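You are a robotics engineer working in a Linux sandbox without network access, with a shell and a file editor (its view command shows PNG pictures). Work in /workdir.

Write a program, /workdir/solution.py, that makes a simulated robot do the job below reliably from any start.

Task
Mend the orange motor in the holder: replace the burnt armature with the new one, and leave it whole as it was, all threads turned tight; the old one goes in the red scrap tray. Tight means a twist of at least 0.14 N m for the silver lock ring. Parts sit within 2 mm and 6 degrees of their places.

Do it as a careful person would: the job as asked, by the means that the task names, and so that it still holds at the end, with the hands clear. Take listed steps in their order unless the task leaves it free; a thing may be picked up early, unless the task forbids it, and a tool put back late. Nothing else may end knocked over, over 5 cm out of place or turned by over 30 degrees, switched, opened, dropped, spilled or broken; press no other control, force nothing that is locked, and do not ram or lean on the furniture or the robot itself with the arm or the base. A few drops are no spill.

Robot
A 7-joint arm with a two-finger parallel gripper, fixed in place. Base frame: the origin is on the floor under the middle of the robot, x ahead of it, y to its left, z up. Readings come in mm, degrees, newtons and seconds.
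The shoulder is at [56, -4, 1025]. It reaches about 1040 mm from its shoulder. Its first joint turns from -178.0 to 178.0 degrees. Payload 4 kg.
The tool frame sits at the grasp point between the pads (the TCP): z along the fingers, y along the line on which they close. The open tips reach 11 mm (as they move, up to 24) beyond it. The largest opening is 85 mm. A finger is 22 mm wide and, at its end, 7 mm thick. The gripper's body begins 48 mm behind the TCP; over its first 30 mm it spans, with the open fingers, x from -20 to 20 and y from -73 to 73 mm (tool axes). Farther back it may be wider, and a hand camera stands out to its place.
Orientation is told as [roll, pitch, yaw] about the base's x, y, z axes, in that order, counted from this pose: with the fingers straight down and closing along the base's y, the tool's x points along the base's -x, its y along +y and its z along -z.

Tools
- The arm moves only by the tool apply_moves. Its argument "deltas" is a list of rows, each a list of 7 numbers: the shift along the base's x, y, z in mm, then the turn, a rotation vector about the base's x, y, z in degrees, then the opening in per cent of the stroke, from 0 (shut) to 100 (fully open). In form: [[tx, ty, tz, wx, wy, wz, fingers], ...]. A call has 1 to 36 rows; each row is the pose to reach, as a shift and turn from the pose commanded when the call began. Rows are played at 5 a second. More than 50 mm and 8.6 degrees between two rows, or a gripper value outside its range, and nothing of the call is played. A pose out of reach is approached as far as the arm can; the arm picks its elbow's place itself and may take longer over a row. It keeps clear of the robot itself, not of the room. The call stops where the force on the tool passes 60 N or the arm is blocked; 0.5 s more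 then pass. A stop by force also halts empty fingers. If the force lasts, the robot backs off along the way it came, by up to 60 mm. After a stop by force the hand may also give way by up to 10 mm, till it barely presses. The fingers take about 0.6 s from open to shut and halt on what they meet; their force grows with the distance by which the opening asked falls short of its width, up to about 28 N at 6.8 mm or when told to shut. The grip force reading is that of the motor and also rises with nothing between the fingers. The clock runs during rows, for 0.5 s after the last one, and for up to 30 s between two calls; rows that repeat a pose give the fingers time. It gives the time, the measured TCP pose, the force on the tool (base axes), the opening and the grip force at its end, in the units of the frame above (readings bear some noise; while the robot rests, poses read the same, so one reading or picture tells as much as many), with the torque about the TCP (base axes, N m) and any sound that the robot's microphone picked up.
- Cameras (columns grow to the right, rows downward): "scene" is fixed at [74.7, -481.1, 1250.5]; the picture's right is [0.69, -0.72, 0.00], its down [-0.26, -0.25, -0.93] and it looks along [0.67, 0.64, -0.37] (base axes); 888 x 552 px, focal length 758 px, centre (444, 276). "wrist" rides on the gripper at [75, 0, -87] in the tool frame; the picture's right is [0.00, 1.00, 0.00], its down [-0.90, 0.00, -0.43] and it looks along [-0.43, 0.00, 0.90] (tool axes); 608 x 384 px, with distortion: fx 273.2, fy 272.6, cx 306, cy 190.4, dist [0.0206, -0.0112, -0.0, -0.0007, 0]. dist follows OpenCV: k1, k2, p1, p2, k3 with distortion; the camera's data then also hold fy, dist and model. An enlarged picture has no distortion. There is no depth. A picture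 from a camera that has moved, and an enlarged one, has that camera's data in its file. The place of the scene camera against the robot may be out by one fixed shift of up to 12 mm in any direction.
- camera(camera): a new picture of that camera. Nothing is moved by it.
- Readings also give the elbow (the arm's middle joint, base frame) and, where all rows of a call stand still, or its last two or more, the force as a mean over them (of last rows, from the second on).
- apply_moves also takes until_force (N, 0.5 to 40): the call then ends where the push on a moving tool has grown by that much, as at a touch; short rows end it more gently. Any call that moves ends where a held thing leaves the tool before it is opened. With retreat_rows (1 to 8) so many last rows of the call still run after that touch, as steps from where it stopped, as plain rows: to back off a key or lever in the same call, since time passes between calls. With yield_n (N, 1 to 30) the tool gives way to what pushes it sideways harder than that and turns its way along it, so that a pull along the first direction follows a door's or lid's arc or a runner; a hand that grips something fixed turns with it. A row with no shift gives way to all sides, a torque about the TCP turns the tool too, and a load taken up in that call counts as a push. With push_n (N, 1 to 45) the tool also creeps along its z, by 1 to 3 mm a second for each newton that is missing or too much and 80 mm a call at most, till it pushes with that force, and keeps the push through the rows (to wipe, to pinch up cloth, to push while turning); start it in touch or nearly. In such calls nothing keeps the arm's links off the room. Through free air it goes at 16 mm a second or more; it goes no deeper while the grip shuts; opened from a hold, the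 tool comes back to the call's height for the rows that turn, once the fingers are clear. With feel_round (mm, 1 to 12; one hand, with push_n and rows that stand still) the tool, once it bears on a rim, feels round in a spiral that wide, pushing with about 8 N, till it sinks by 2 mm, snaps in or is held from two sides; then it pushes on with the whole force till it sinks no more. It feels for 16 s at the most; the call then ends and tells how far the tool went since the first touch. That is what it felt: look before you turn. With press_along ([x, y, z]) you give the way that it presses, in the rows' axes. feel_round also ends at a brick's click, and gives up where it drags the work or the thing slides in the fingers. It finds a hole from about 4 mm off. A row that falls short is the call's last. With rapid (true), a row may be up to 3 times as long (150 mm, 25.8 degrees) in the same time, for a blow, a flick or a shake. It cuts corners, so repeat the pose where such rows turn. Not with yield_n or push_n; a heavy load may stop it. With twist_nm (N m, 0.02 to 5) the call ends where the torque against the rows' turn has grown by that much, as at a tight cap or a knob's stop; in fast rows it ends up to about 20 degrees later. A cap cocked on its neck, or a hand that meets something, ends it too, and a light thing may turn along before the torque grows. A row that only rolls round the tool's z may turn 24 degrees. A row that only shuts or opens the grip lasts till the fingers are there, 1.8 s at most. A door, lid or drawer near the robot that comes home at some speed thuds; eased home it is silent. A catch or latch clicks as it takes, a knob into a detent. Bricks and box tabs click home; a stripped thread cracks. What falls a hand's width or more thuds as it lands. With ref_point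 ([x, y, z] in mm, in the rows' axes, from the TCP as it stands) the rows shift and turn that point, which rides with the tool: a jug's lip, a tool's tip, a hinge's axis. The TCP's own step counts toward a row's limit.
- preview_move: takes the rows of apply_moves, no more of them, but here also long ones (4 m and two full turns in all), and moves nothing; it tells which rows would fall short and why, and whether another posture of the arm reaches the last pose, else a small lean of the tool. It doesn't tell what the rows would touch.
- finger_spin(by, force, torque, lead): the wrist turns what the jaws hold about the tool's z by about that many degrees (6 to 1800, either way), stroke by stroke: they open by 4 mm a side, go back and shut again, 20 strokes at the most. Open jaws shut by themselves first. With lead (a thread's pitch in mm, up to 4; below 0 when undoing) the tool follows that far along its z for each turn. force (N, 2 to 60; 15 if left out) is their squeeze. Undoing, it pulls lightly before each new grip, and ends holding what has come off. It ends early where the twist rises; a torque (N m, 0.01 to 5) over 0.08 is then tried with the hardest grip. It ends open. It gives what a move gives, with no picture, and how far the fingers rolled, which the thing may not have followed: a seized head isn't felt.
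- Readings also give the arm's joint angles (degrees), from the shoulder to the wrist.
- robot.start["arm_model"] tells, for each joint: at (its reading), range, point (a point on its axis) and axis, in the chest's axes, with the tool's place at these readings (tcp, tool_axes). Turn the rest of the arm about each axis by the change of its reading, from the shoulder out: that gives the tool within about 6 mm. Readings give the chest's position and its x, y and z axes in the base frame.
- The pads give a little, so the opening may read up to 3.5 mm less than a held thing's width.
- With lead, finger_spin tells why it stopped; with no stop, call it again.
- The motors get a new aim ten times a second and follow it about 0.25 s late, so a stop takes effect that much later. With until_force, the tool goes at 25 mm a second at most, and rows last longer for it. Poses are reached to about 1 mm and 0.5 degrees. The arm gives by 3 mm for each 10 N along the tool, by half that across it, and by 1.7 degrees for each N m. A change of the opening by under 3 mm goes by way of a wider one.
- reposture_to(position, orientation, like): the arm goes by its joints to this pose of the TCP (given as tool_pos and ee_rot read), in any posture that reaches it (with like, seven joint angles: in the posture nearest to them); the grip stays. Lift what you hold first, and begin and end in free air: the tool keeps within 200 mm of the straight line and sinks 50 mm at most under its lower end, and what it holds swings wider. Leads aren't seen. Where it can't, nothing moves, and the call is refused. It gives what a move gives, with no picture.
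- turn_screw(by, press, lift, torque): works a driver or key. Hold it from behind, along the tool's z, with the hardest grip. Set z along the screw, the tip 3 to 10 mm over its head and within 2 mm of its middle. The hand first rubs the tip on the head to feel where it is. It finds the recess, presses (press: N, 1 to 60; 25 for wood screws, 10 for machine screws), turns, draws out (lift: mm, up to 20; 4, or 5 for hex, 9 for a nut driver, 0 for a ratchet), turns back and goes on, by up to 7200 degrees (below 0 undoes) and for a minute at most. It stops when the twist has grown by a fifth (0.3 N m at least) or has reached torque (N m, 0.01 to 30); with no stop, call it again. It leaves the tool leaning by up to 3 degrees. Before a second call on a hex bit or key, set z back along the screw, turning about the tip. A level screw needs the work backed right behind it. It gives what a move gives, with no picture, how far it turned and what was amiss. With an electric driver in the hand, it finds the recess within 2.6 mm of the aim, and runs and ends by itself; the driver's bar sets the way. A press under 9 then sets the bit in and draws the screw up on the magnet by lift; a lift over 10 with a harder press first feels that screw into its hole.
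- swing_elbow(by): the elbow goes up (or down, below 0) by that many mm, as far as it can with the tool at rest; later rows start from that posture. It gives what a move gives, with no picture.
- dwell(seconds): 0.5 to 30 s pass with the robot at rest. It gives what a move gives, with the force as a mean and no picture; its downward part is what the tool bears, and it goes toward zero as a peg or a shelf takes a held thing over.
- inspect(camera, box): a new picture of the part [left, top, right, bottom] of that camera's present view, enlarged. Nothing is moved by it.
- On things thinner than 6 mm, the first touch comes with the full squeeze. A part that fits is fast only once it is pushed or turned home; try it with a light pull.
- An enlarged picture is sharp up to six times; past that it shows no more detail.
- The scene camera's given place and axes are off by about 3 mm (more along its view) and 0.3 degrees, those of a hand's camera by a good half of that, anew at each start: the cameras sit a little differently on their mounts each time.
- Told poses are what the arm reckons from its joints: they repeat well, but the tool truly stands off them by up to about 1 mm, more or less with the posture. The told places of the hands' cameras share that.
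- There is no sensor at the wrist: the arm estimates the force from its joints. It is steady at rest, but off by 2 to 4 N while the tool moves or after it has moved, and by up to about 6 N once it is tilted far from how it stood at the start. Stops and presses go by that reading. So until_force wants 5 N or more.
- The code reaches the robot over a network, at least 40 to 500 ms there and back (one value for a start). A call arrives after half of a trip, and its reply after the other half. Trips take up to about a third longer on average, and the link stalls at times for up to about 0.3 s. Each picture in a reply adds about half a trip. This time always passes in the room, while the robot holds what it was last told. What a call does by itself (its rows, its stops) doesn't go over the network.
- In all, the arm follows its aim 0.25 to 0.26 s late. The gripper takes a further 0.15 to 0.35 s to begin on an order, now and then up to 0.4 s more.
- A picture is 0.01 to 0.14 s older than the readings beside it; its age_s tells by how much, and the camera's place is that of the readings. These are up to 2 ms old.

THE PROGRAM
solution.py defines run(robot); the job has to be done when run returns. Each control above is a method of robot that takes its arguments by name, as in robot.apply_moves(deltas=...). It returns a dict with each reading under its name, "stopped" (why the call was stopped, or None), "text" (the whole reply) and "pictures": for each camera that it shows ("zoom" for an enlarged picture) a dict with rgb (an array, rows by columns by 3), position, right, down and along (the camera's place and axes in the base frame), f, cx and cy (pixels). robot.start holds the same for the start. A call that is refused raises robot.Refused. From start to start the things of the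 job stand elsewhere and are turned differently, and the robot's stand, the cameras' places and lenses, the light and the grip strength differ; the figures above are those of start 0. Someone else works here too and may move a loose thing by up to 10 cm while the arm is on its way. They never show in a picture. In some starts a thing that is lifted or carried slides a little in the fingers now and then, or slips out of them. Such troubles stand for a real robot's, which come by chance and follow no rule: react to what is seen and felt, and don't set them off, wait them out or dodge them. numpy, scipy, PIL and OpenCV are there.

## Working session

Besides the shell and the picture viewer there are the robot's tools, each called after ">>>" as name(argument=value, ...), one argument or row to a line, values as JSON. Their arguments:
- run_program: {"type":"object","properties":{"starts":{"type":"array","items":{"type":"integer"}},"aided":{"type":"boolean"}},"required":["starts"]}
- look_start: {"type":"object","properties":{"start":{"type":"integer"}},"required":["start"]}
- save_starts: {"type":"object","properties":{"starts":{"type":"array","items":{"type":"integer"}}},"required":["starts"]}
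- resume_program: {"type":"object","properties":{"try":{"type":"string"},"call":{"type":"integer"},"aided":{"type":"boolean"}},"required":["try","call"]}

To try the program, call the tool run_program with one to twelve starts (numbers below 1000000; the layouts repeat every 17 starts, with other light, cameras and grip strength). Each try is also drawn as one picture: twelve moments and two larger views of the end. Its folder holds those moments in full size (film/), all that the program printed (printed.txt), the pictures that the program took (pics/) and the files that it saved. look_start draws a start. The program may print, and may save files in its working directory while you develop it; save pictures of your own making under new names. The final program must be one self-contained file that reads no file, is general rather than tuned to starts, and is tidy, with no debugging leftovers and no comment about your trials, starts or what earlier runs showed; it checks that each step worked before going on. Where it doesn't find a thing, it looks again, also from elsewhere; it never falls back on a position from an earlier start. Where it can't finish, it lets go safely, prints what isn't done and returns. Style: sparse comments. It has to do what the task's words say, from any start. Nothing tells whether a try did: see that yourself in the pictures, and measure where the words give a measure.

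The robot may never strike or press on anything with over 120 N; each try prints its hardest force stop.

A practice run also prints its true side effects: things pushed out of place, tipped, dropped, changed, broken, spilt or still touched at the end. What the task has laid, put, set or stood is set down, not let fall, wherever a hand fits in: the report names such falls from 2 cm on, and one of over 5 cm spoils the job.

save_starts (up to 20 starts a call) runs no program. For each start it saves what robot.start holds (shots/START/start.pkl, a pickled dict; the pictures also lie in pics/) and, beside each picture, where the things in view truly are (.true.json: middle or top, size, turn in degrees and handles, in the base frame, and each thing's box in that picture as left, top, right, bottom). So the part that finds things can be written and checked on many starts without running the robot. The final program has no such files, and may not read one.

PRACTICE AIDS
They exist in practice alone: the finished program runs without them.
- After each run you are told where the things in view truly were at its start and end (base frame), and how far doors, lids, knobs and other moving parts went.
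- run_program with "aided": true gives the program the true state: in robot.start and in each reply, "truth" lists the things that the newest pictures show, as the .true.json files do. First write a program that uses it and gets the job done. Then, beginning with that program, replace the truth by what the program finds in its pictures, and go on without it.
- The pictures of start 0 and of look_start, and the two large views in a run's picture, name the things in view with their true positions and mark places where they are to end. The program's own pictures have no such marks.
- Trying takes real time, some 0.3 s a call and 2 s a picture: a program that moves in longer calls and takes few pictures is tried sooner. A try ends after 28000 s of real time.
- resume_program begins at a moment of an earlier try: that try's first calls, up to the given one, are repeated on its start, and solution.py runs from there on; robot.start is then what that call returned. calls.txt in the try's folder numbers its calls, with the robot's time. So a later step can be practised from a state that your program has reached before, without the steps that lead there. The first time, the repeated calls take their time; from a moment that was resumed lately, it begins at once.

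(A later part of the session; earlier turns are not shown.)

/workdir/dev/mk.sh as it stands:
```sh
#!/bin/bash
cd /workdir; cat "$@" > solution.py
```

```bash
cd /workdir; ls; ls dev; wc -l dev/*.py; cat dev/mkdev.sh dev/mkfinal.sh
```

```text
dev
pics
runs
s_a.png
s_b.png
s_w.png
shots
solution.py
start0
survey.py
v.png
v2.png
arm.py
base.py
bench.py
calib.py
data.py
dbg.py
e1.py
e10.py
e2.py
e3.py
e4.py
e5.py
e6.py
e7.py
e8.py
e9.py
edges.py
events.py
fallen.py
fit.py
h.py
head.py
job.py
job_018.py
job_aided_old.py
lg.sh
mk.sh
mkdev.sh
mkfinal.sh
parts.py
run.py
sheet.py
slides.py
stub.py
t_abs.py
t_cal.py
t_fallen.py
t_fit.py
t_geo.py
t_held.py
t_map.py
t_rotor.py
t_scene.py
t_spot.py
t_surv.py
view.py
x1.py
x2.py
x3.py
   146 dev/arm.py
   119 dev/base.py
   119 dev/bench.py
    31 dev/calib.py
    24 dev/data.py
   137 dev/dbg.py
    17 dev/e1.py
    20 dev/e10.py
     8 dev/e2.py
    29 dev/e3.py
    30 dev/e4.py
    22 dev/e5.py
    32 dev/e6.py
    13 dev/e7.py
     5 dev/e8.py
    21 dev/e9.py
   114 dev/edges.py
    21 dev/events.py
   109 dev/fallen.py
    68 dev/fit.py
    17 dev/h.py
    35 dev/head.py
   694 dev/job.py
   600 dev/job_018.py
   371 dev/job_aided_old.py
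    38 dev/parts.py
    10 dev/run.py
    17 dev/sheet.py
    17 dev/slides.py
    66 dev/stub.py
    35 dev/t_abs.py
    29 dev/t_cal.py
    28 dev/t_fallen.py
    24 dev/t_fit.py
    35 dev/t_geo.py
    19 dev/t_held.py
    15 dev/t_map.py
    21 dev/t_rotor.py
    19 dev/t_scene.py
    19 dev/t_spot.py
    19 dev/t_surv.py
    49 dev/view.py
    40 dev/x1.py
    50 dev/x2.py
    10 dev/x3.py
  3362 total
#!/bin/bash
cd /workdir; dev/mk.sh dev/{head,arm,view,fit,parts,edges,fallen,bench,calib,job,dbg}.py "$@"; python3 -c "import solution"
#!/bin/bash
cd /workdir; dev/mk.sh dev/{head,arm,view,fit,parts,edges,fallen,bench,calib,job,run}.py; python3 -c "import solution"
```

```bash
cd /workdir; cat dev/head.py dev/arm.py
```

```text
"""Replaces the armature of the brushed motor in the holder."""
from dataclasses import dataclass
from functools import cache, partial
from itertools import product

import cv2
import numpy as np
from scipy.ndimage import gaussian_filter1d
from scipy.optimize import least_squares, minimize
from scipy.spatial.transform import Rotation as Rot

UP = np.array([0.0, 0.0, 1.0])
DOWN = np.diag([-1.0, 1.0, -1.0])
SHOULDER = np.array([56.0, -4.0, 1025.0])
WRIST_TO_TCP, WRIST_NEAREST, WRIST_FARTHEST = 309.5, 360.0, 726.0
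LEANS = (-35.0, 62.0)  # how far the hand can lean down by the bench
EYE = np.array([75.0, 0.0, -87.0])
EYE_AXES = np.array([[0.0, 1.0, 0.0], [-0.9026, 0.0, -0.4304], [-0.4304, 0.0, 0.9026]])
ABOVE_FINGERS = 225  # rows of the hand camera's picture that open fingers leave free
USUAL_BENCH = 760.0
WOOD = np.array([170.0, 140.0, 105.0])

# Heights above the bench, in mm.
CAN_RIM, BUSH_TOP, SHAFT_TOP, BLOCK_FOOT, TRAY_FLOOR, TRAY_RIM = 80.0, 102.5, 105.3, 6.0, 4.0, 24.0
THREAD = 3.2  # the lock ring's travel
TRIES = 4


class Trouble(Exception):
    pass


class Slipped(Exception):
    def __str__(self):
        return 'a part slipped out of the fingers'


def wrap(a, period=360.0):
    return (a + period / 2) % period - period / 2


def at(xy, z):
    return np.array([xy[0], xy[1], z], float)


def heading(degrees):
    return np.array([np.cos(np.radians(degrees)), np.sin(np.radians(degrees))])


def bearing(v):
    return np.degrees(np.arctan2(v[1], v[0]))


def gap(a, b):
    return float(np.hypot(a[0] - b[0], a[1] - b[1]))


def outward_yaw(xy):
    """The yaw that puts the hand's camera on the side away from the robot."""
    return bearing(np.asarray(xy[:2]) - SHOULDER[:2]) + 180


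def posture(yaw, lean=0.0):
    """Tool axes for a yaw; a positive lean swings the fingers toward the camera's side."""
    return Rot.from_euler('z', yaw, degrees=True).as_matrix() @ DOWN @ Rot.from_euler('y', lean, degrees=True).as_matrix()


def tip_reach(opening):
    """How far the finger tips stand beyond the TCP."""
    return np.sqrt(57.14 ** 2 - (opening / 2 - 4.93) ** 2) - 33.0


def in_reach(pos, yaw, lean):
    span = np.linalg.norm(pos - WRIST_TO_TCP * posture(yaw, lean)[:, 2] - SHOULDER, axis=-1)
    return (span > WRIST_NEAREST) & (span < WRIST_FARTHEST)


def hand_outline(opening):
    """Points on the outside of the hand, its camera and the wrist, in the tool frame."""
    t, h = tip_reach(opening), opening / 2
    side = [(11, h, t), (11, h + 8, t), (11, h + 14, t - 6), (11, h + 15, t - 36), (15, h + 30, t - 45),
            (18, h + 33, t - 58), (20, 25, -48), (20, 72, -72), (38, 25, -75), (60, 20, -110)]
    side += [(x, y, z) for x, y in ((47, 15), (33, 33), (15, 47)) for z in range(-130, -360, -25)]
    points = [(sx * x, sy * y, z) for x, y, z in side for sx in (-1, 0, 1) for sy in (-1, 1)]
    return np.array(points + [(x, y, z) for x, z in ((55, -90), (75, -83), (96, -76), (106, -98)) for y in (-23, 0, 23)], float)


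class Arm:
    """Absolute moves on top of the robot's relative rows."""

    def __init__(self, robot):
        self.robot = robot
        self.read(robot.start)
        self.grip = min(100.0, self.width / 0.85)
        self.forget_aim()

    def read(self, reply):
        self.r = reply
        self.pos = np.array(reply['tool_pos'], float)
        self.R = Rot.from_euler('xyz', reply['ee_rot'], degrees=True).as_matrix() @ DOWN
        self.width = reply['width']
        self.joints = np.array(reply['joint angles'], float)
        return reply['stopped'] or ''

    def forget_aim(self):
        self.aim, self.aim_R, self.samples = self.pos.copy(), self.R.copy(), 1

    @property
    def yaw(self):
        return np.degrees(np.arctan2(-self.aim_R[0, 1], self.aim_R[1, 1]))

    @property
    def lean(self):
        return np.degrees(np.arctan2(self.aim_R[2, 0], -self.aim_R[2, 2]))

    def rows(self, poses):
        return [[*map(float, p - self.aim), *map(float, Rot.from_matrix(R @ self.aim_R.T).as_rotvec(degrees=True)), float(self.grip)]
                for p, R in poses]

    def play(self, poses, settled=False, **options):
        """Plays (position, axes) rows and keeps track of the commanded pose; gives why it stopped."""
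        stopped = self.read(self.robot.apply_moves(deltas=self.rows(poses), **options))
        way = poses[-1][0] - self.aim
        if "row's line" in stopped and np.linalg.norm(way) > 1 and np.allclose(poses[-1][1], self.aim_R, atol=0.02):
            self.aim = self.aim + way * (way @ (self.pos - self.aim)) / (way @ way)
        elif stopped and 'out of reach' not in stopped or 'push_n' in options:
            self.forget_aim()
        else:
            self.aim, self.aim_R = poses[-1][0].copy(), poses[-1][1].copy()
            if settled and not stopped:
                # The joints stick a little, so the commanded pose is averaged from many readings.
                self.samples = 1 if np.linalg.norm(self.pos - self.aim) > 2.5 else min(self.samples + 1, 8)
                self.aim += (self.pos - self.aim) / self.samples
                self.aim_R = Rot.from_rotvec(Rot.from_matrix(self.R @ self.aim_R.T).as_rotvec() / self.samples).as_matrix() @ self.aim_R
        return stopped

    def turn_to(self, yaw, pos):
        """The turn about the vertical to this yaw that leaves the last joint nearest its middle."""
        swing = wrap(outward_yaw(pos) - outward_yaw(self.pos))
        d = wrap(yaw - self.yaw)
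        return min((d - 360, d, d + 360), key=lambda t: abs(self.joints[6] + t - swing))

    def path(self, pos, yaw, lean, step, most_turn):
        lean = self.lean if lean is None else lean
        turn = 0.0 if yaw is None else self.turn_to(yaw, pos)
        rest = Rot.from_matrix(posture(self.yaw, lean).T @ self.aim_R).as_rotvec()
        angle = abs(turn) + np.degrees(np.linalg.norm(rest))
        n = int(max(1, np.ceil(np.linalg.norm(pos - self.aim) / step), np.ceil(angle / most_turn)))
        return [(self.aim + (pos - self.aim) * k / n, posture(self.yaw + turn * k / n, lean) @ Rot.from_rotvec(rest * (1 - k / n)).as_matrix())
                for k in range(1, n + 1)], angle

    def can_reach(self, over, pos, yaw, lean):
        poses, _ = self.path(over, yaw, lean, 80.0, 20.0)
        return 'every row is in reach' in self.robot.preview_move(deltas=self.rows(poses + [(pos, poses[-1][1])]))['text']

    def go(self, pos, yaw=None, lean=None, opening=None, step=30.0, hold=2, **options):
        if opening is not None:
            self.grip = float(np.clip(opening / 0.85, 0, 100))
        poses, angle = self.path(pos, yaw, lean, step, 7.5)
        n, batch = len(poses), 22 if angle > 165 else 36 - hold
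        for k in range(0, n, batch):
            last = k + batch >= n
            stopped = self.play(poses[k:k + batch] + poses[-1:] * (hold * last), last and hold > 0, **options)
            if stopped:
                break
        return stopped

    def jaws(self, opening):
        self.grip = float(np.clip(opening / 0.85, 0, 100))
        return self.play([(self.aim, self.aim_R)] * 3)

    def untwist(self, joints):
        """Goes back to the posture with these joint angles, where big leans have led the arm away from it."""
        if np.abs(self.joints - joints).max() > 50:
            self.read(self.robot.reposture_to(position=self.r['tool_pos'], orientation=self.r['ee_rot'], like=joints.tolist()))
            self.forget_aim()

    def spin(self, **options):
        stopped = self.read(self.robot.finger_spin(**options))
        self.forget_aim()
        return stopped
```

```bash
cd /workdir; cat dev/job.py
```

```text
class Job:
    def __init__(self, robot):
        self.robot, self.arm = robot, Arm(robot)
        self.mount, self.gains, self.bench = np.zeros(6), 1.0, USUAL_BENCH
        self.motor = self.map = self.tray = self.first_views = self.first_joints = None
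        self.places = {}    # where parts stand on the bench
        self.held = self.foot = self.axis = None    # the part in the fingers, with its foot and axis in the tool frame
        self.plate_turn = self.plate_heading = None

    # Looking

    def look(self):
        return View(self.robot.camera(camera='wrist')['pictures']['wrist'], self.mount, self.gains)

    def zoom(self, point, span):
        v = EYE_AXES @ (self.arm.R.T @ (point - self.arm.pos) - EYE - self.mount[:3])
        lens = self.robot.start['pictures']['wrist']
        size = np.array(lens['rgb'].shape[1::-1], float)
        half = size / 2 * np.clip(lens['f'] * span / v[2] / size[1], 1 / 6, 1)
        middle = np.clip([lens['cx'], lens['cy']] + lens['f'] * v[:2] / v[2], half, size - half)
        box = [int(round(b)) for b in (*(middle - half), *(middle + half))]
        return View(self.robot.inspect(camera='wrist', box=box)['pictures']['zoom'], self.mount, self.gains)

    def close_up(self, part, foot, axis=UP, margin=0.0):
        return self.zoom(foot + axis * 0.7 * part.height, margin + (56 if part in ROTORS else 2 * part.radius + 20))

    def overlook(self, xy, aside=0.0):
        """A picture straight down on the bench around xy, from above everything on it."""
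        yaw = outward_yaw(xy)
        pos = at(xy + 130 * heading(yaw) + aside * heading(yaw + 90), self.bench + 292)
        self.travel(pos, yaw, 25.0, None if self.held else 85.0)
        return self.look()

    def find_motor(self):
        guesses = motor_guesses(View(self.robot.start['pictures']['scene']))[:3]
        for near in guesses + [SHOULDER[:2] + 620 * heading(a) for a in (0, -35, 35, -70, 70)]:
            first = self.overlook(near)
            seen = sorted((first.on_level(p, self.bench + 98) for p in bells_from_above(first)), key=lambda p: gap(p, near))
            for point in seen[:3]:
                # A drawing of the motor on the leaflet shifts differently between two views than the motor does.
                second = self.overlook(point[:2], 70.0)
                again = [second.on_level(p, self.bench + 98) for p in bells_from_above(second)]
                match = [p for p in again if gap(p, point) < 3 + 0.03 * gap(first.eye, second.eye)]
                if match:
                    self.motor = (match[0][:2] + point[:2]) / 2
                    self.gains = WOOD / wood_colour(second, self.motor, self.bench)
                    return
        raise Trouble('the motor is not to be found')

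    def survey(self):
        """Maps the bench anew and finds the tray and the new armature on it."""
        views = [self.overlook(self.motor, aside) for aside in (-20.0, 110.0)][::-1]
        self.map = BenchMap(views, self.motor, self.bench)
        if self.first_views is None:
            self.first_views, self.first_joints = views, self.arm.joints
        self.places.pop(NEW, None)
        spots = [xy for xy in copper_spots(views, self.motor, self.bench) if self.map.is_open(xy)]
        if spots and self.held is not NEW:
            self.places[NEW] = spots[0]
        self.note_places()
        if not self.held:
            self.arm.untwist(self.first_joints)
        self.tray = next(filter(None, (find_tray(v, self.motor, self.bench) for v in views)), None)
        return views

    def note_places(self, *disc):
        known = [(xy, self.footprint(part)[0][0] + 10) for part, xy in self.places.items()]
        self.map.leave_out([(self.motor, 52.0)] + known + [disc] * bool(disc))

    def calibrate(self):
        """Finds the motor's axis, the bench's height and the camera's true place on the hand."""
        sightings, near = [], self.motor
        yaw = outward_yaw(self.motor)
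        for turn, back, height in ((0, 0, 190), (0, 55, 150), (0, 0, 128), (0, -25, 150), (110, 0, 128), (180, 0, 160), (180, 0, 128)):
            pos = at(near + back * heading(yaw), self.bench + height)
            while not in_reach(pos, yaw, 0.0) and gap(pos, SHOULDER) > 500:
                pos += at(5 * heading(yaw), 0)
            self.travel(pos, yaw + turn, 0.0, 85.0)
            view = self.zoom(at(near, self.bench + BUSH_TOP), 50)
            bush = find_bush(view, near, self.bench + BUSH_TOP)
            if bush is not None:
                sightings.append((view.pic, view.axes @ (bush - view.eye)))
                near = bush[:2] if len(sightings) == 1 else near
        if len(sightings) < 5:
            raise Trouble("the motor's top is not to be seen clearly")
        bush, self.mount, _ = solve_mount(sightings)
        self.motor, self.bench = bush[:2], bush[2] - BUSH_TOP
        self.feel_bench()
        bush, self.mount, miss = solve_mount(sightings, self.bench + BUSH_TOP)
        self.motor = bush[:2]
        if miss > 0.8:
            raise Trouble('the views of the motor do not agree')

    def feel_bench(self):
        for _ in range(3):
            xy, yaw = self.free_spot(8.0, lambda yaw: tip_reach(0) * UP, 0.0, 20.0)
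            self.travel(at(xy, self.carry_height()), yaw, 0.0, 0.0)
            if self.spot_is_bare(xy):
                self.move(at(xy, self.bench + tip_reach(0) + 12))
                touched = self.arm.go(at(xy, self.bench + tip_reach(0) - 12), step=1.0, hold=0, until_force=5)
                felt = self.arm.pos[2] - tip_reach(0)
                if touched and abs(felt - self.bench) < 8:
                    self.bench = self.map.bench = felt
                    return
            self.survey()
        raise Trouble('no bare place on the bench to feel')

    def recognise(self, view, part, foot, reach, share):
        """The foot of the upright part, if the view shows it within reach of this one."""
        foot, match = fit_outline(view, part, foot, np.eye(3), reach)
        if match < share * part.clear:
            return None
        if part is PLATE:
            line = tower_heading(view, foot)
            if line is None:
                return None
            self.plate_turn = line if self.plate_turn is None else self.plate_turn + wrap(line - self.plate_turn, 180)
        return foot

    def see_on_bench(self, part, foot, reach):
        return self.recognise(self.close_up(part, foot, margin=2 * reach - 8), part, foot, (reach, reach, 0), 0.68)

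    def see_in_motor(self, part):
        """How far above its seat the part sits on the motor's axis; None if it is not there."""
        seat = at(self.motor, self.bench + part.seat)
        for back, height in ((0, 135), (20, 150)):
            yaw = outward_yaw(self.motor)
            self.travel(at(self.motor + back * heading(yaw), self.bench + height), yaw, 0.0, part.width + 16)
            foot = self.recognise(self.close_up(part, seat), part, seat + 3 * UP, (0.35, 0.35, 6), 0.5)
            if foot is not None:
                return foot[2] - seat[2]
        return None

    def see_held(self):
        """Measures how the part now sits in the fingers; false if it is askew past telling."""
        arm, part = self.arm, self.held
        foot, axis, across = arm.pos + arm.R @ self.foot, arm.R @ self.axis, arm.R[:, 1]
        view = self.close_up(part, foot, axis, margin=4 + 14 * (part in ROTORS))
        pads = foot + axis * (axis @ (arm.pos + arm.R[:, 2] * (tip_reach(arm.width) - 3) - foot))
        foot, axes, match = fit_held(view, part, foot, np.column_stack([np.cross(across, axis), across, axis]), pads)
        if match < 0.55 * part.clear:
            return False
        self.foot = arm.R.T @ (foot - arm.pos)
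        if axes[:, 2] @ axis < np.cos(np.radians(2.5)):
            self.axis = arm.R.T @ axes[:, 2]
        return True

    def grip_depth(self):
        """How much of the held part's length lies between the pads."""
        top = 56.4 if self.held in ROTORS else self.held.height
        return top - self.axis @ (tip_reach(self.held.width) * UP - self.foot)

    # Getting about

    @staticmethod
    def footprint(part):
        return [(34.0, 21.0), (12.0, 80.0)] if part is NEW else [(part.radius, part.height)]

    def posts(self, leave_out=None):
        posts = [(self.motor, 48.0, 24.0), (self.motor, 27.0, 55.0), (self.motor, 22.0, 86.0), (self.motor, 15.0, 106.0)]
        return posts + [(xy, *size) for part, xy in self.places.items() if part is not leave_out for size in self.footprint(part)]

    def hand_room(self, pos, yaw, lean, opening, leave_out=None):
        return self.map.room(np.asarray(pos)[..., None, :] + hand_outline(opening) @ posture(yaw, lean).T, self.posts(leave_out))

    def carry_height(self):
        if self.held is None:
            return self.bench + SHAFT_TOP + 40
        hangs = np.linalg.norm(self.foot) + self.held.radius * abs(self.axis[0])
        return self.bench + max(SHAFT_TOP + 40, (CAN_RIM + 14 if self.held in ROTORS else SHAFT_TOP + 16) + hangs)

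    def move(self, pos, yaw=None, lean=None, **options):
        stopped = self.arm.go(pos, yaw, lean, **options)
        self.check_hold(stopped)
        if stopped and np.linalg.norm(self.arm.pos - pos) > 4:
            raise Trouble(f'the arm was stopped on its way ({stopped})')

    def check_hold(self, stopped=''):
        if self.held and ('left the tool' in stopped or self.arm.width < 2.2):
            self.held = None
            raise Slipped

    def rise(self, step=12.0, **options):
        if self.arm.aim[2] < self.carry_height() - 1:
            self.move(at(self.arm.aim, self.carry_height()), step=step, hold=0, **options)

    def detour(self, goal, yaw, lean, opening):
        """A place to go by and turn at, where the straight way passes too near the leaflet."""
        arm, s = self.arm, np.linspace(0, 1, 24)
        turn = arm.turn_to(yaw, goal)
        hands = np.array([hand_outline(opening) @ posture(arm.yaw + turn * k, arm.lean + (lean - arm.lean) * k).T for k in s])

        def room(a, b, hand):
            return self.map.leaflet_room((a + (b - a) * s[:, None])[:, None] + hand).min()

        enough = min(18, room(arm.aim, arm.aim, hands[0]) - 3, room(goal, goal, hands[-1]) - 3)
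        if room(arm.aim, goal, hands) >= enough:
            return None
        vias = [at((arm.aim + goal)[:2] / 2 + shift, max(self.carry_height(), min(arm.aim[2], goal[2]))) for shift in grid((200, 25.0), (200, 25.0))]
        vias = [v for v in vias if gap(v, SHOULDER) > 350 and in_reach(v, arm.yaw, lean) and in_reach(v, yaw, lean)]
        return max(vias, default=None, key=lambda v: min(enough, room(arm.aim, v, hands[0]), room(v, v, hands), room(v, goal, hands[-1]))
                   - 0.01 * (gap(arm.aim, v) + gap(v, goal)))

    def travel(self, pos, yaw, lean=0.0, opening=None):
        """Up, across and down."""
        arm = self.arm
        if gap(arm.aim, pos) > 60 or abs(wrap(yaw - arm.yaw)) > 10 or arm.aim[2] < self.bench + SHAFT_TOP + 15:
            self.rise()
        over = at(pos, max(pos[2], min(self.carry_height(), arm.aim[2] + 1)))
        over = pos if over[2] < pos[2] + 8 else over
        step = 18.0 if self.held else 35.0
        via = self.detour(over, yaw, lean, max(arm.width, opening or 0.0)) if self.map else None
        if via is not None:
            self.move(via, step=step, hold=0)
            self.move(via, yaw, lean, hold=0)
        self.move(over, yaw, lean, opening=opening, step=step, hold=3)
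        if over[2] > pos[2]:
            self.move(pos, step=step / 2, hold=3)

    def best_reachable(self, options):
        """The best of these (merit, position, yaw, lean) options that the arm can take up."""
        for _, pos, yaw, lean in sorted(options, key=lambda o: -o[0])[:16]:
            if self.arm.can_reach(at(pos, self.carry_height()), pos, yaw, lean):
                return pos, yaw, lean
        return None

    def free_spot(self, radius, offset, lean, opening):
        """The bare place near the motor with the most room for a part and the hand; offset gives the tool's place from it for a yaw."""
        xy = grid((340, 10.0), (340, 10.0)) + self.motor
        reach = np.linalg.norm(xy - SHOULDER[:2], axis=1)
        xy = xy[(reach < 699) & (reach > 380) & (self.map.look_up(self.map.edge, xy) > radius + 30)]
        foot = np.column_stack([xy, np.full(len(xy), self.bench)])
        own = self.map.room(foot[:, None], self.posts()) - radius
        foot, own = foot[own > 6], own[own > 6]
        site = 0.1 * np.minimum(self.map.look_up(self.map.edge, foot), 110) - 0.05 * np.linalg.norm(foot[:, :2] - self.motor, axis=1)
        options = []
        for turn in range(-120, 121, 30):
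            yaw = outward_yaw(self.motor) + turn
            pos = foot + offset(yaw)
            hand = self.hand_room(pos, yaw, lean, opening)
            merit = np.minimum(np.minimum(own, hand + 8), 28) + site - 0.03 * abs(turn)
            fit = np.flatnonzero((hand > 5) & in_reach(pos, yaw, lean) & in_reach(pos * [1, 1, 0] + self.carry_height() * UP, yaw, lean))
            options += [(merit[k], pos[k], yaw, lean) for k in fit[np.argsort(-merit[fit])[:2]]]
        best = self.best_reachable(options)
        if best is None:
            raise Trouble('there is no room on the bench')
        return (best[0] - offset(best[1]))[:2], best[1]

    def spot_is_bare(self, xy):
        view = self.look()
        plan = Plan(view, xy, self.bench, 24, 2.0)
        open_to_view = plan.seen & (plan.pixels[..., 1] < 150) & (np.linalg.norm(plan.xy - xy, axis=-1) < 24)
        wood = coloured(cv2.blur(plan.rgb, (2, 2)), 'wood', 0.7 * wood_colour(view, xy, self.bench)[1])
        return np.sum(open_to_view & ~wood) < 20

    # Taking hold

    def grasp_pose(self, part, foot, yaw, lean):
        tips = foot + UP * (part.tips + 8 * np.sin(np.radians(abs(lean))))
        return tips - tip_reach(part.width) * posture(yaw, lean)[:, 2]

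    def choose_grasp(self, part, foot):
        """The yaw and lean, within reach, with the most room round the hand."""
        options = []
        for yaw in (self.plate_turn - 90, self.plate_turn + 90) if part is PLATE else outward_yaw(foot) + np.arange(-150, 151, 15):
            leans = [lean for lean in (0, 6, -6, 12, -12, 18, -18, 24, -24)
                     if in_reach(at(self.grasp_pose(part, foot, yaw, lean), self.bench + (168 if part is NEW else 148)), yaw, lean)]
            if leans:
                room = self.hand_room(self.grasp_pose(part, foot, yaw, leans[0]), yaw, leans[0], part.width + 16, part)
                options.append((min(room, 14) - 0.4 * abs(leans[0]) - 0.02 * abs(wrap(yaw - outward_yaw(foot))), yaw, leans[0]))
        if not options:
            raise Trouble(f'the {part.name} is out of reach')
        return max(options)[1:]

    def close_on(self, part, foot, axis=UP, goal=None, widest=0.0):
        arm = self.arm
        goal = self.grasp_pose(part, foot, arm.yaw, arm.lean) if goal is None else goal
< truncated lines 280-393 >
... = resting_lean(part, self.axis)
                tilt = abs(standing_lean(self.axis) - lean)
                self.check_hold(self.arm.go(self.rest_pose(place, yaw, lean) + 16 * UP, lean=lean, step=14.0, until_force=15))
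                if self.lower_to(place, 6) < 7 + 5 * (tilt > 10):
                    if part is PLATE and tilt > 50:
                        self.roll_over()
                    self.let_go()
                    foot = self.see_on_bench(part, place, 6) if tilt < 10 else None
                    if foot is not None:
                        self.places[part] = foot[:2]
                    return xy
            self.survey()
        raise Trouble(f'the {part.name} cannot be put down')

    def fitting_yaw(self, seat):
        yaw, lean = outward_yaw(self.motor), standing_lean(self.axis)
        if self.held is PLATE:
            yaw = self.arm.yaw + wrap(self.plate_heading - self.plate_turn)
            self.plate_turn = self.plate_heading
        elif abs(lean) > 25:
            poses = [(turn, self.rest_pose(seat, yaw + turn, lean)) for turn in range(-135, 136, 15)]
            others = [post for post in self.posts() if post[0] is not self.motor]
            best = self.best_reachable([(min(self.map.room(pos + hand_outline(25) @ posture(yaw + turn, lean).T, others), 25) - 0.05 * abs(turn),
                                         pos, yaw + turn, lean) for turn, pos in poses if in_reach(pos, yaw + turn, lean)])
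        return yaw

    def fit_in(self):
        part = self.held
        seat = at(self.motor, self.bench + part.seat + THREAD * (part is RING))
        yaw, lean = self.fitting_yaw(seat), standing_lean(self.axis)
        if yaw is None:
            return self.park()
        self.travel(at(self.rest_pose(seat, yaw, lean), self.carry_height()), yaw, lean)
        if not self.see_held() and part is not NEW:
            return self.park()
        start = self.bench + (CAN_RIM if part is NEW else SHAFT_TOP) + 4 - seat[2]
        for nudge in [(0, 0)] * 2 + [r * heading(yaw + a) for r in (0.9, 1.8, 3.0)[:2 + (part is NEW)] for a in (0, 180, 90, 270)]:
            place, lean = seat + at(nudge, 0), standing_lean(self.axis)
            self.move(self.rest_pose(place, yaw, lean) + start * UP, lean=lean, step=4.0, hold=3)
            high = self.lower_to(place, 4)
            if high > 1.5 and self.see_held():
                high = self.foot_height() - seat[2]
            if high < (4 if part is NEW else 1.8):
                return self.let_go()
            start = high + 3
            self.move(self.arm.aim + 3 * UP, step=1.5, hold=0)
        self.rise(4.0)
        self.park()

    def scrap(self):
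        """Lays the held armature down in the tray, leaning so that it tips over as its end touches."""
        for _ in range(3):
            if self.tray:
                yaw, lean, pos, under = self.choose_tray_pose()
                self.travel(at(pos, self.carry_height()), yaw, 0.0)
                view = self.look()
                if np.mean(coloured(view.sample(view.project(under)), 'red')) > 0.5:
                    self.move(at(pos, self.carry_height()), yaw, lean)
                    self.move(pos + 50 * UP, step=14.0)
                    self.check_hold(self.arm.go(pos, step=2.5, hold=0, until_force=6))
                    self.held = None
                    self.arm.jaws(24)
                    self.move(self.arm.aim + 25 * (UP - self.arm.aim_R[:, 2]), step=8.0, hold=0)
                    return
            self.survey()
        raise Trouble('the scrap tray is not to be found')

    def choose_tray_pose(self):
        middle, long_side = self.tray
        lean, options = 42.0 * (abs(standing_lean(self.axis)) < 45), []
        for k in range(4):
            yaw = long_side + 90 * k
            pos = at(middle + 14 * heading(yaw), self.bench + TRAY_FLOOR + (18 if lean else 2)) - tip_reach(7.7) * posture(yaw, lean)[:, 2]
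            off = abs(wrap(yaw - outward_yaw(middle)))
            if in_reach(at(pos, self.carry_height()), yaw, lean) and off < 135:
                options.append((min(self.hand_room(pos + 22 * UP, yaw, lean, 25), 20) + 6 * (k % 2 == 0) - 0.05 * off, yaw, lean, pos))
        if not options:
            raise Trouble('the scrap tray is out of reach')
        floor = [at(middle + a * heading(long_side) + b * heading(long_side + 90), self.bench + TRAY_FLOOR) for a, b in grid((40, 10), (30, 10))]
        return *max(options, key=lambda o: o[0])[1:], np.array(floor)

    def burnt_is_in_tray(self):
        views = self.survey()
        if not self.tray:
            return False
        plan = Plan(views[0], self.tray[0], self.bench + TRAY_FLOOR + 11, 90, 1.5)
        tray = coloured(plan.rgb, 'red')
        return tray.any() and np.sum(shrink(hull(tray), 3) & ~spread(tray, 1)) * plan.cell ** 2 > 200

    # Finding what has been moved or dropped

    def clues(self, part, views):
        """Places that look different than at first, the likeliest to be this part first."""
        found = []
        plans = [Plan(View(v.pic, self.mount, self.gains), self.motor, self.bench + 6, 420, 1.0) for v in self.first_views + views]
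        for view, plan in zip(views, plans[2:]):
            light = wood_colour(view, self.motor, self.bench)[1]
            own, known = coloured(plan.rgb, part.colour, light), cover(view, plan, self.posts()[2:], self.bench)
            new = plan.seen & (plan.pixels[..., 1] < ABOVE_FINGERS) & changed(plan, plans[0]) & changed(plan, plans[1])
            new &= (own | ~known & ~coloured(plan.rgb, 'wood', 0.6 * light))
            for _, box, mask in blobs(spread(shrink(new, 1), 3), 110):
                if max(box[2:4]) < 110:
                    size = box[4] / (3.2 * (part.radius + 3) ** 2)
                    merit = min(np.mean(own[mask & new]), 0.4) + 0.3 * min(size, 1 / size) - 0.45 * np.mean(known[mask])
                    found.append((merit, plan.place(box[:2] + box[2:4] / 2)))
        return [xy for _, xy in sorted(found, key=lambda f: -f[0]) if self.map.look_up(self.map.edge, xy) > 0]

    def hover_by(self, xy):
        """Brings the camera over a place on the bench; false if no way there is free."""
        options = []
        for turn in range(-120, 121, 30):
            yaw = outward_yaw(xy) + turn
            for back, lean in ((40, 12.0), (90, 30.0)):
                pos = at(xy + back * heading(yaw), self.carry_height())
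                room = self.hand_room(pos, yaw, lean, 40.0)
                if room > 6 and in_reach(pos, yaw, lean):
                    options.append((min(room, 20) - 0.05 * abs(turn) - 0.2 * lean, yaw, lean, pos))
        if options:
            _, yaw, lean, pos = max(options, key=lambda o: o[0])
            self.travel(pos, yaw, lean, 40.0)
        return bool(options)

    def examine(self, part, near):
        """The foot and axis of the part, if two close looks show it near this place."""
        arm, span = self.arm, 110 if part in ROTORS else 2 * part.radius + 50
        if not self.hover_by(near[:2]):
            return None
        first = self.zoom(near + 10 * UP, span)
        sides = [arm.aim + at(45 * heading(arm.yaw + a), 0) for a in (-90, 90, 0)]
        self.move(max(sides, key=lambda pos: min(self.hand_room(pos, arm.yaw, arm.lean, 40.0), 20) * in_reach(pos, arm.yaw, arm.lean)))
        return identify([first, self.zoom(near + 10 * UP, span)], part, near, 20)

    def search(self, part):
        """Looks over the bench from more and more places, and closely at each likely thing."""
        examined = []
        for outward, asides in ((0, ()), (150, (120.0, -20.0)), (30, (260.0, 400.0))):
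            centre = self.motor - outward * heading(outward_yaw(self.motor))
            views = [self.overlook(centre, aside) for aside in asides] or self.survey()
            if part is NEW and NEW in self.places and not examined:
                examined.append(self.places[NEW])
                if self.hover_by(examined[0]):
                    foot = self.see_on_bench(NEW, at(examined[0], self.bench + BLOCK_FOOT), 12)
                    if foot is not None:
                        return foot, UP
                del self.places[NEW]
                examined.clear()
            most = len(examined) + 4
            for xy in self.clues(part, views):
                if len(examined) < most and all(gap(xy, other) > 15 for other in examined):
                    examined.append(xy)
                    found = self.examine(part, at(xy, self.bench))
                    if found:
                        return found
            found = not asides and self.examine(part, at(self.motor, self.bench + CAN_RIM - 8))
            if found:
                return found
        raise Trouble(f'the {part.name} is not to be found')

    def recover(self, part, near=None):
        """Finds a part that was moved or dropped and stands it up; a lying armature is taken up instead."""
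        tried = []
        self.places.pop(part, None)
        for _ in range(2 * TRIES):
            foot, axis = near is not None and self.examine(part, at(near, self.bench)) or self.search(part)
            if axis[2] > 0.99 and abs(foot[2] - self.bench - BLOCK_FOOT * (part is NEW)) < 2.5:
                if part is not PLATE or self.see_on_bench(PLATE, at(foot, self.bench), 4) is not None:
                    self.places[part] = foot[:2]
                    return self.note_places()
            self.note_places((foot + axis * part.height / 2)[:2], max(part.radius, part.height / 2) + 5)
            self.take_fallen(part, foot, axis, tried)
            if self.held in ROTORS:
                return
            near = self.park() if self.held else foot[:2]
            if part in self.places:
                return self.note_places()
        raise Trouble(f'the {part.name} cannot be stood up again')

    # The steps

    def over_ring(self, rise):
        self.travel(at(self.motor, self.bench + 135), outward_yaw(self.motor), 0.0, RING.width + 20)
        self.move(at(self.motor, self.bench + RING.seat + rise - 2.5 + tip_reach(RING.width)), step=6.0, hold=3)

    def undo_ring(self):
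        if self.see_in_motor(RING) is None:
            raise Trouble('the lock ring is not to be seen')
        self.over_ring(0.0)
        for _ in range(7):
            if 'come off' in self.arm.spin(by=-1800, force=40, lead=-1.0):
                self.arm.grip, self.held = 0.0, RING
                self.foot, self.axis = UP * (tip_reach(RING.width) - 2), -UP
                if self.arm.width > RING.width - 2 and self.see_held() and self.grip_depth() > 7:
                    return self.move(at(self.motor, self.carry_height()), lean=0.0, step=4.0)
                self.lower_to(at(self.motor, self.bench + RING.seat + THREAD), 4)
                self.let_go()
                self.over_ring(THREAD)
        raise Trouble('the lock ring does not come off')

    def remove(self, part):
        for _ in range(TRIES):
            try:
                if not self.held:
                    rise = self.see_in_motor(part)
                    if rise is None:
                        return self.recover(part)
                    if part is PLATE and self.plate_heading is None:
                        self.plate_heading = self.plate_turn
                    self.take_from_motor(part, rise)
                if self.held:
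                    near = self.park()
                    return None if part in self.places else self.recover(part, near)
            except Slipped:
                pass
        raise Trouble(f'the {part.name} cannot be taken off')

    def discard(self):
        self.survey()
        for _ in range(TRIES):
            try:
                rise = self.see_in_motor(BURNT)
                if rise is None:
                    self.recover(BURNT)
                else:
                    self.take_from_motor(BURNT, rise)
                if not self.held:
                    continue
                self.scrap()
            except Slipped:
                pass
            if self.burnt_is_in_tray():
                return
        raise Trouble('the burnt armature does not get into the tray')

    def install(self, part):
        rise = None
        for _ in range(2 * TRIES):
            try:
                if rise is not None:
                    self.take_from_motor(part, rise)
                else:
                    if part not in self.places:
                        self.recover(part)
                    if not self.held:
                        self.take_from_bench(part)
                    if not self.held:
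                        continue
                if self.held:
                    self.fit_in()
            except Slipped:
                pass
            rise = None if part in self.places else self.see_in_motor(part)
            if rise is not None and rise < 2.2 + 1.2 * THREAD * (part is RING):
                return
        raise Trouble(f'the {part.name} cannot be fitted')

    def tighten_ring(self):
        self.over_ring(1.5)
        stops = 0
        for _ in range(8):
            stopped = self.arm.spin(by=1800 if stops == 0 else 60, force=40, torque=0.3, lead=1.0)
            stops += 'torque' in stopped
            if stops > 1 and 'torque' in stopped and abs(self.arm.r['fingers rolled']) < 15:
                break
            if stops:
                self.move(at(self.motor, self.bench + RING.seat - 2 + tip_reach(RING.width)), lean=0.0, opening=RING.width + 20, step=2.0)
        self.arm.grip = 80.0
        self.rise(6.0)
        rise = self.see_in_motor(RING)
        if not stops or rise is None or rise > 2.2:
            raise Trouble('the lock ring does not turn tight')

    def mend(self, todo):
        """Works through the steps, striking each off the list as it is done."""
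        self.find_motor()
        self.survey()
        self.calibrate()
        while todo:
            _, step = todo[0]
            step()
            todo.pop(0)
        self.overlook(self.motor)

    def steps(self):
        return ([('undo the lock ring', self.undo_ring)]
                + [(f'take off the {p.name}', partial(self.remove, p)) for p in (RING, BELL, SPACER, PLATE)]
                + [('put the burnt armature in the tray', self.discard)]
                + [(f'fit the {p.name}', partial(self.install, p)) for p in (NEW, PLATE, SPACER, BELL, RING)]
                + [('tighten the lock ring', self.tighten_ring)])

    def back_off(self):
        """Sets down whatever is held, on the bench, and lifts the hand clear."""
        arm = self.arm
        if self.held:
            try:
                self.park()
            except (Trouble, Slipped):
                pass
        if self.held:
            arm.go(at(arm.aim, self.bench + 15), step=4.0, hold=0, until_force=6)
            arm.jaws(arm.width + 14)
        arm.go(at(arm.aim, max(arm.aim[2], self.bench + 170)), step=10.0)
```

```bash
cd /workdir; sed -n 276,400p dev/job.py
```

```text
    def close_on(self, part, foot, axis=UP, goal=None, widest=0.0):
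        arm = self.arm
        goal = self.grasp_pose(part, foot, arm.yaw, arm.lean) if goal is None else goal
        opening = arm.width
        arm.go(goal, step=3.0, hold=3, until_force=8)
        if np.linalg.norm(arm.pos - goal) > 1.8:
            return False
        arm.jaws(0)
        if not part.width - 1.2 < arm.width < max(part.width, widest) + 1.2:
            arm.jaws(opening)
            return False
        self.held = part
        self.foot, self.axis = arm.R.T @ (foot - arm.pos) * [1, 0, 1], arm.R.T @ axis * [1, 0, 1]
        self.axis /= np.linalg.norm(self.axis)
        return True

    def take_from_motor(self, part, rise):
        foot = at(self.motor, self.bench + part.seat + rise * (rise > 2))
        yaw = outward_yaw(self.motor)
        if part is PLATE:
            yaw += wrap(self.plate_turn - 90 - yaw, 180)
        self.move(at(self.motor, self.arm.aim[2]), yaw, hold=0)
        self.move(self.grasp_pose(part, foot, 0, 0) + 8 * UP, step=8.0)
        if self.close_on(part, foot):
            self.rise(5.0, until_force=25)

    def take_from_bench(self, part):
        foot = at(self.places[part], self.bench + BLOCK_FOOT * (part is NEW))
        yaw, lean = self.choose_grasp(part, foot)
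        self.travel(at(self.grasp_pose(part, foot, yaw, lean), self.carry_height()), yaw, lean, part.width + 16)
        foot = self.see_on_bench(part, foot, 12)
        if foot is not None:
            self.move(self.grasp_pose(part, foot, yaw, lean) + UP * (part.height - part.tips + 14), step=15.0, hold=3)
            foot = self.see_on_bench(part, foot, 5)
        if foot is None:
            del self.places[part]
            return
        self.places[part] = foot[:2]
        if part is PLATE:
            yaw += wrap(self.plate_turn - 90 - yaw, 180)
        self.move(at(self.grasp_pose(part, foot, yaw, lean), self.arm.aim[2] - 4), yaw)
        if self.close_on(part, foot):
            del self.places[part]
            self.move(self.arm.aim + 20 * UP, step=4.0, hold=0)
        else:
            self.survey()

    def take_fallen(self, part, foot, axis, tried):
        """Grips a fallen part across its axis, leaning so that the hand can stand it up again."""
        width = part.width if part in ROTORS else 2 * part.radius
        ends = [(foot, axis)] + [(foot + axis * part.height, -axis)] * (part is SPACER)
        yaws = outward_yaw(foot) + np.arange(-150, 151, 30) if abs(axis[2]) > 0.96 else bearing(axis) + np.array([0, 180])
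        leans = {NEW: (-40, 92), BURNT: (-180, 180)}.get(part, LEANS)
        options = []
        for (foot, axis), yaw, lean in product(ends, yaws, (-35, -24, -12, 0, 12, 24, 40, 55)):
            yaw = outward_yaw(foot) + np.clip(wrap(yaw - outward_yaw(foot)), -168, 168)
            pos, hold = side_grip(part, foot, axis, yaw, lean, width)
            wanted = standing_lean(posture(yaw, lean).T @ axis)
            merit = (2 * hold + np.clip(self.hand_room(pos, yaw, lean, width + 12, part), -40, 8) * 2.5
                     - 0.6 * min(abs(wanted - np.clip(wanted, *leans)), 60 if axis[2] > -0.6 else 180) - 0.15 * abs(wanted) * (part is NEW)
                     - 0.1 * abs(lean) - 0.03 * abs(wrap(yaw - outward_yaw(foot))) - 15 * sum(abs(wrap(yaw - y)) + abs(lean - n) < 20 for y, n in tried))
            if in_reach(pos, yaw, lean) and in_reach(at(pos, self.carry_height()), yaw, lean):
                options.append((merit, pos, yaw, lean))
        best = self.best_reachable(options)
        if best is None:
            raise Trouble(f'the {part.name} lies out of reach')
        pos, yaw, lean = best
        foot, axis = min(ends, key=lambda end: abs(standing_lean(posture(yaw, lean).T @ end[1]) - 15))
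        self.travel(at(pos, max(pos[2] + 40, self.carry_height())), yaw, lean, width + 12)
        if self.close_on(part, foot, axis, pos, width):
            self.move(self.arm.aim + 30 * UP, step=4.0, hold=0, until_force=25)
        else:
            tried.append((yaw, lean))

    # Putting down

    def rest_pose(self, place, yaw, lean):
        """The tool's position that has the held part's middle over this place and its lowest point on it."""
        foot, axis = posture(yaw, lean) @ self.foot, posture(yaw, lean) @ self.axis
        return place - at(foot + axis * self.held.height / 2, self.held.lowest(foot, axis))

    def foot_height(self):
        return self.held.lowest(self.arm.pos + self.arm.R @ self.foot, self.arm.R @ self.axis)

    def lower_to(self, place, slack):
        """Lowers the held part till it touches; gives how far above this place it then is."""
        goal = self.rest_pose(place, self.arm.yaw, self.arm.lean)
        self.check_hold(self.arm.go(goal - slack * UP, step=1.5, hold=0, until_force=6))
        return self.foot_height() - place[2]

    def roll_over(self):
        """With the plate's rim on the bench, draws the hand round that point so that the plate turns in the fingers onto its foot."""
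        arm = self.arm
        axis = arm.R @ self.axis
        away, first = -at(heading(bearing(axis)), 0), np.arcsin(axis[2])
        arc = [PLATE.radius * (away * (np.sin(a) - np.sin(first)) + UP * (np.cos(a) - np.cos(first))) for a in np.linspace(first, 0.8, 16)]
        arm.play([(arm.aim + shift - 0.8 * UP, arm.aim_R) for shift in arc])

    def let_go(self):
        part, self.held = self.held, None
        self.arm.jaws(self.arm.width + 14)
        self.move(self.arm.aim + UP * (part.height - part.tips + 12), step=6.0, hold=3)

    def park(self):
        """Sets the held part down on a bare place, as upright as the hand can lean; gives that place."""
        part = self.held
        for _ in range(3):
            lean = resting_lean(part, self.axis)
            size = part.height / 2 if part in ROTORS else part.radius + 8 * (abs(standing_lean(self.axis) - lean) > 10)
            xy, yaw = self.free_spot(size, lambda yaw: self.rest_pose(np.zeros(3), yaw, lean), lean, self.arm.width + 18)
            place, turn = at(xy, self.bench), wrap(yaw - self.arm.yaw)
            self.travel(at(self.rest_pose(place, yaw, lean), self.carry_height()), yaw, lean)
            if part is PLATE:
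                self.plate_turn += turn
            if self.spot_is_bare(xy):
                self.see_held()
                lean = resting_lean(part, self.axis)
                tilt = abs(standing_lean(self.axis) - lean)
                self.check_hold(self.arm.go(self.rest_pose(place, yaw, lean) + 16 * UP, lean=lean, step=14.0, until_force=15))
                if self.lower_to(place, 6) < 7 + 5 * (tilt > 10):
                    if part is PLATE and tilt > 50:
                        self.roll_over()
                    self.let_go()
                    foot = self.see_on_bench(part, place, 6) if tilt < 10 else None
```

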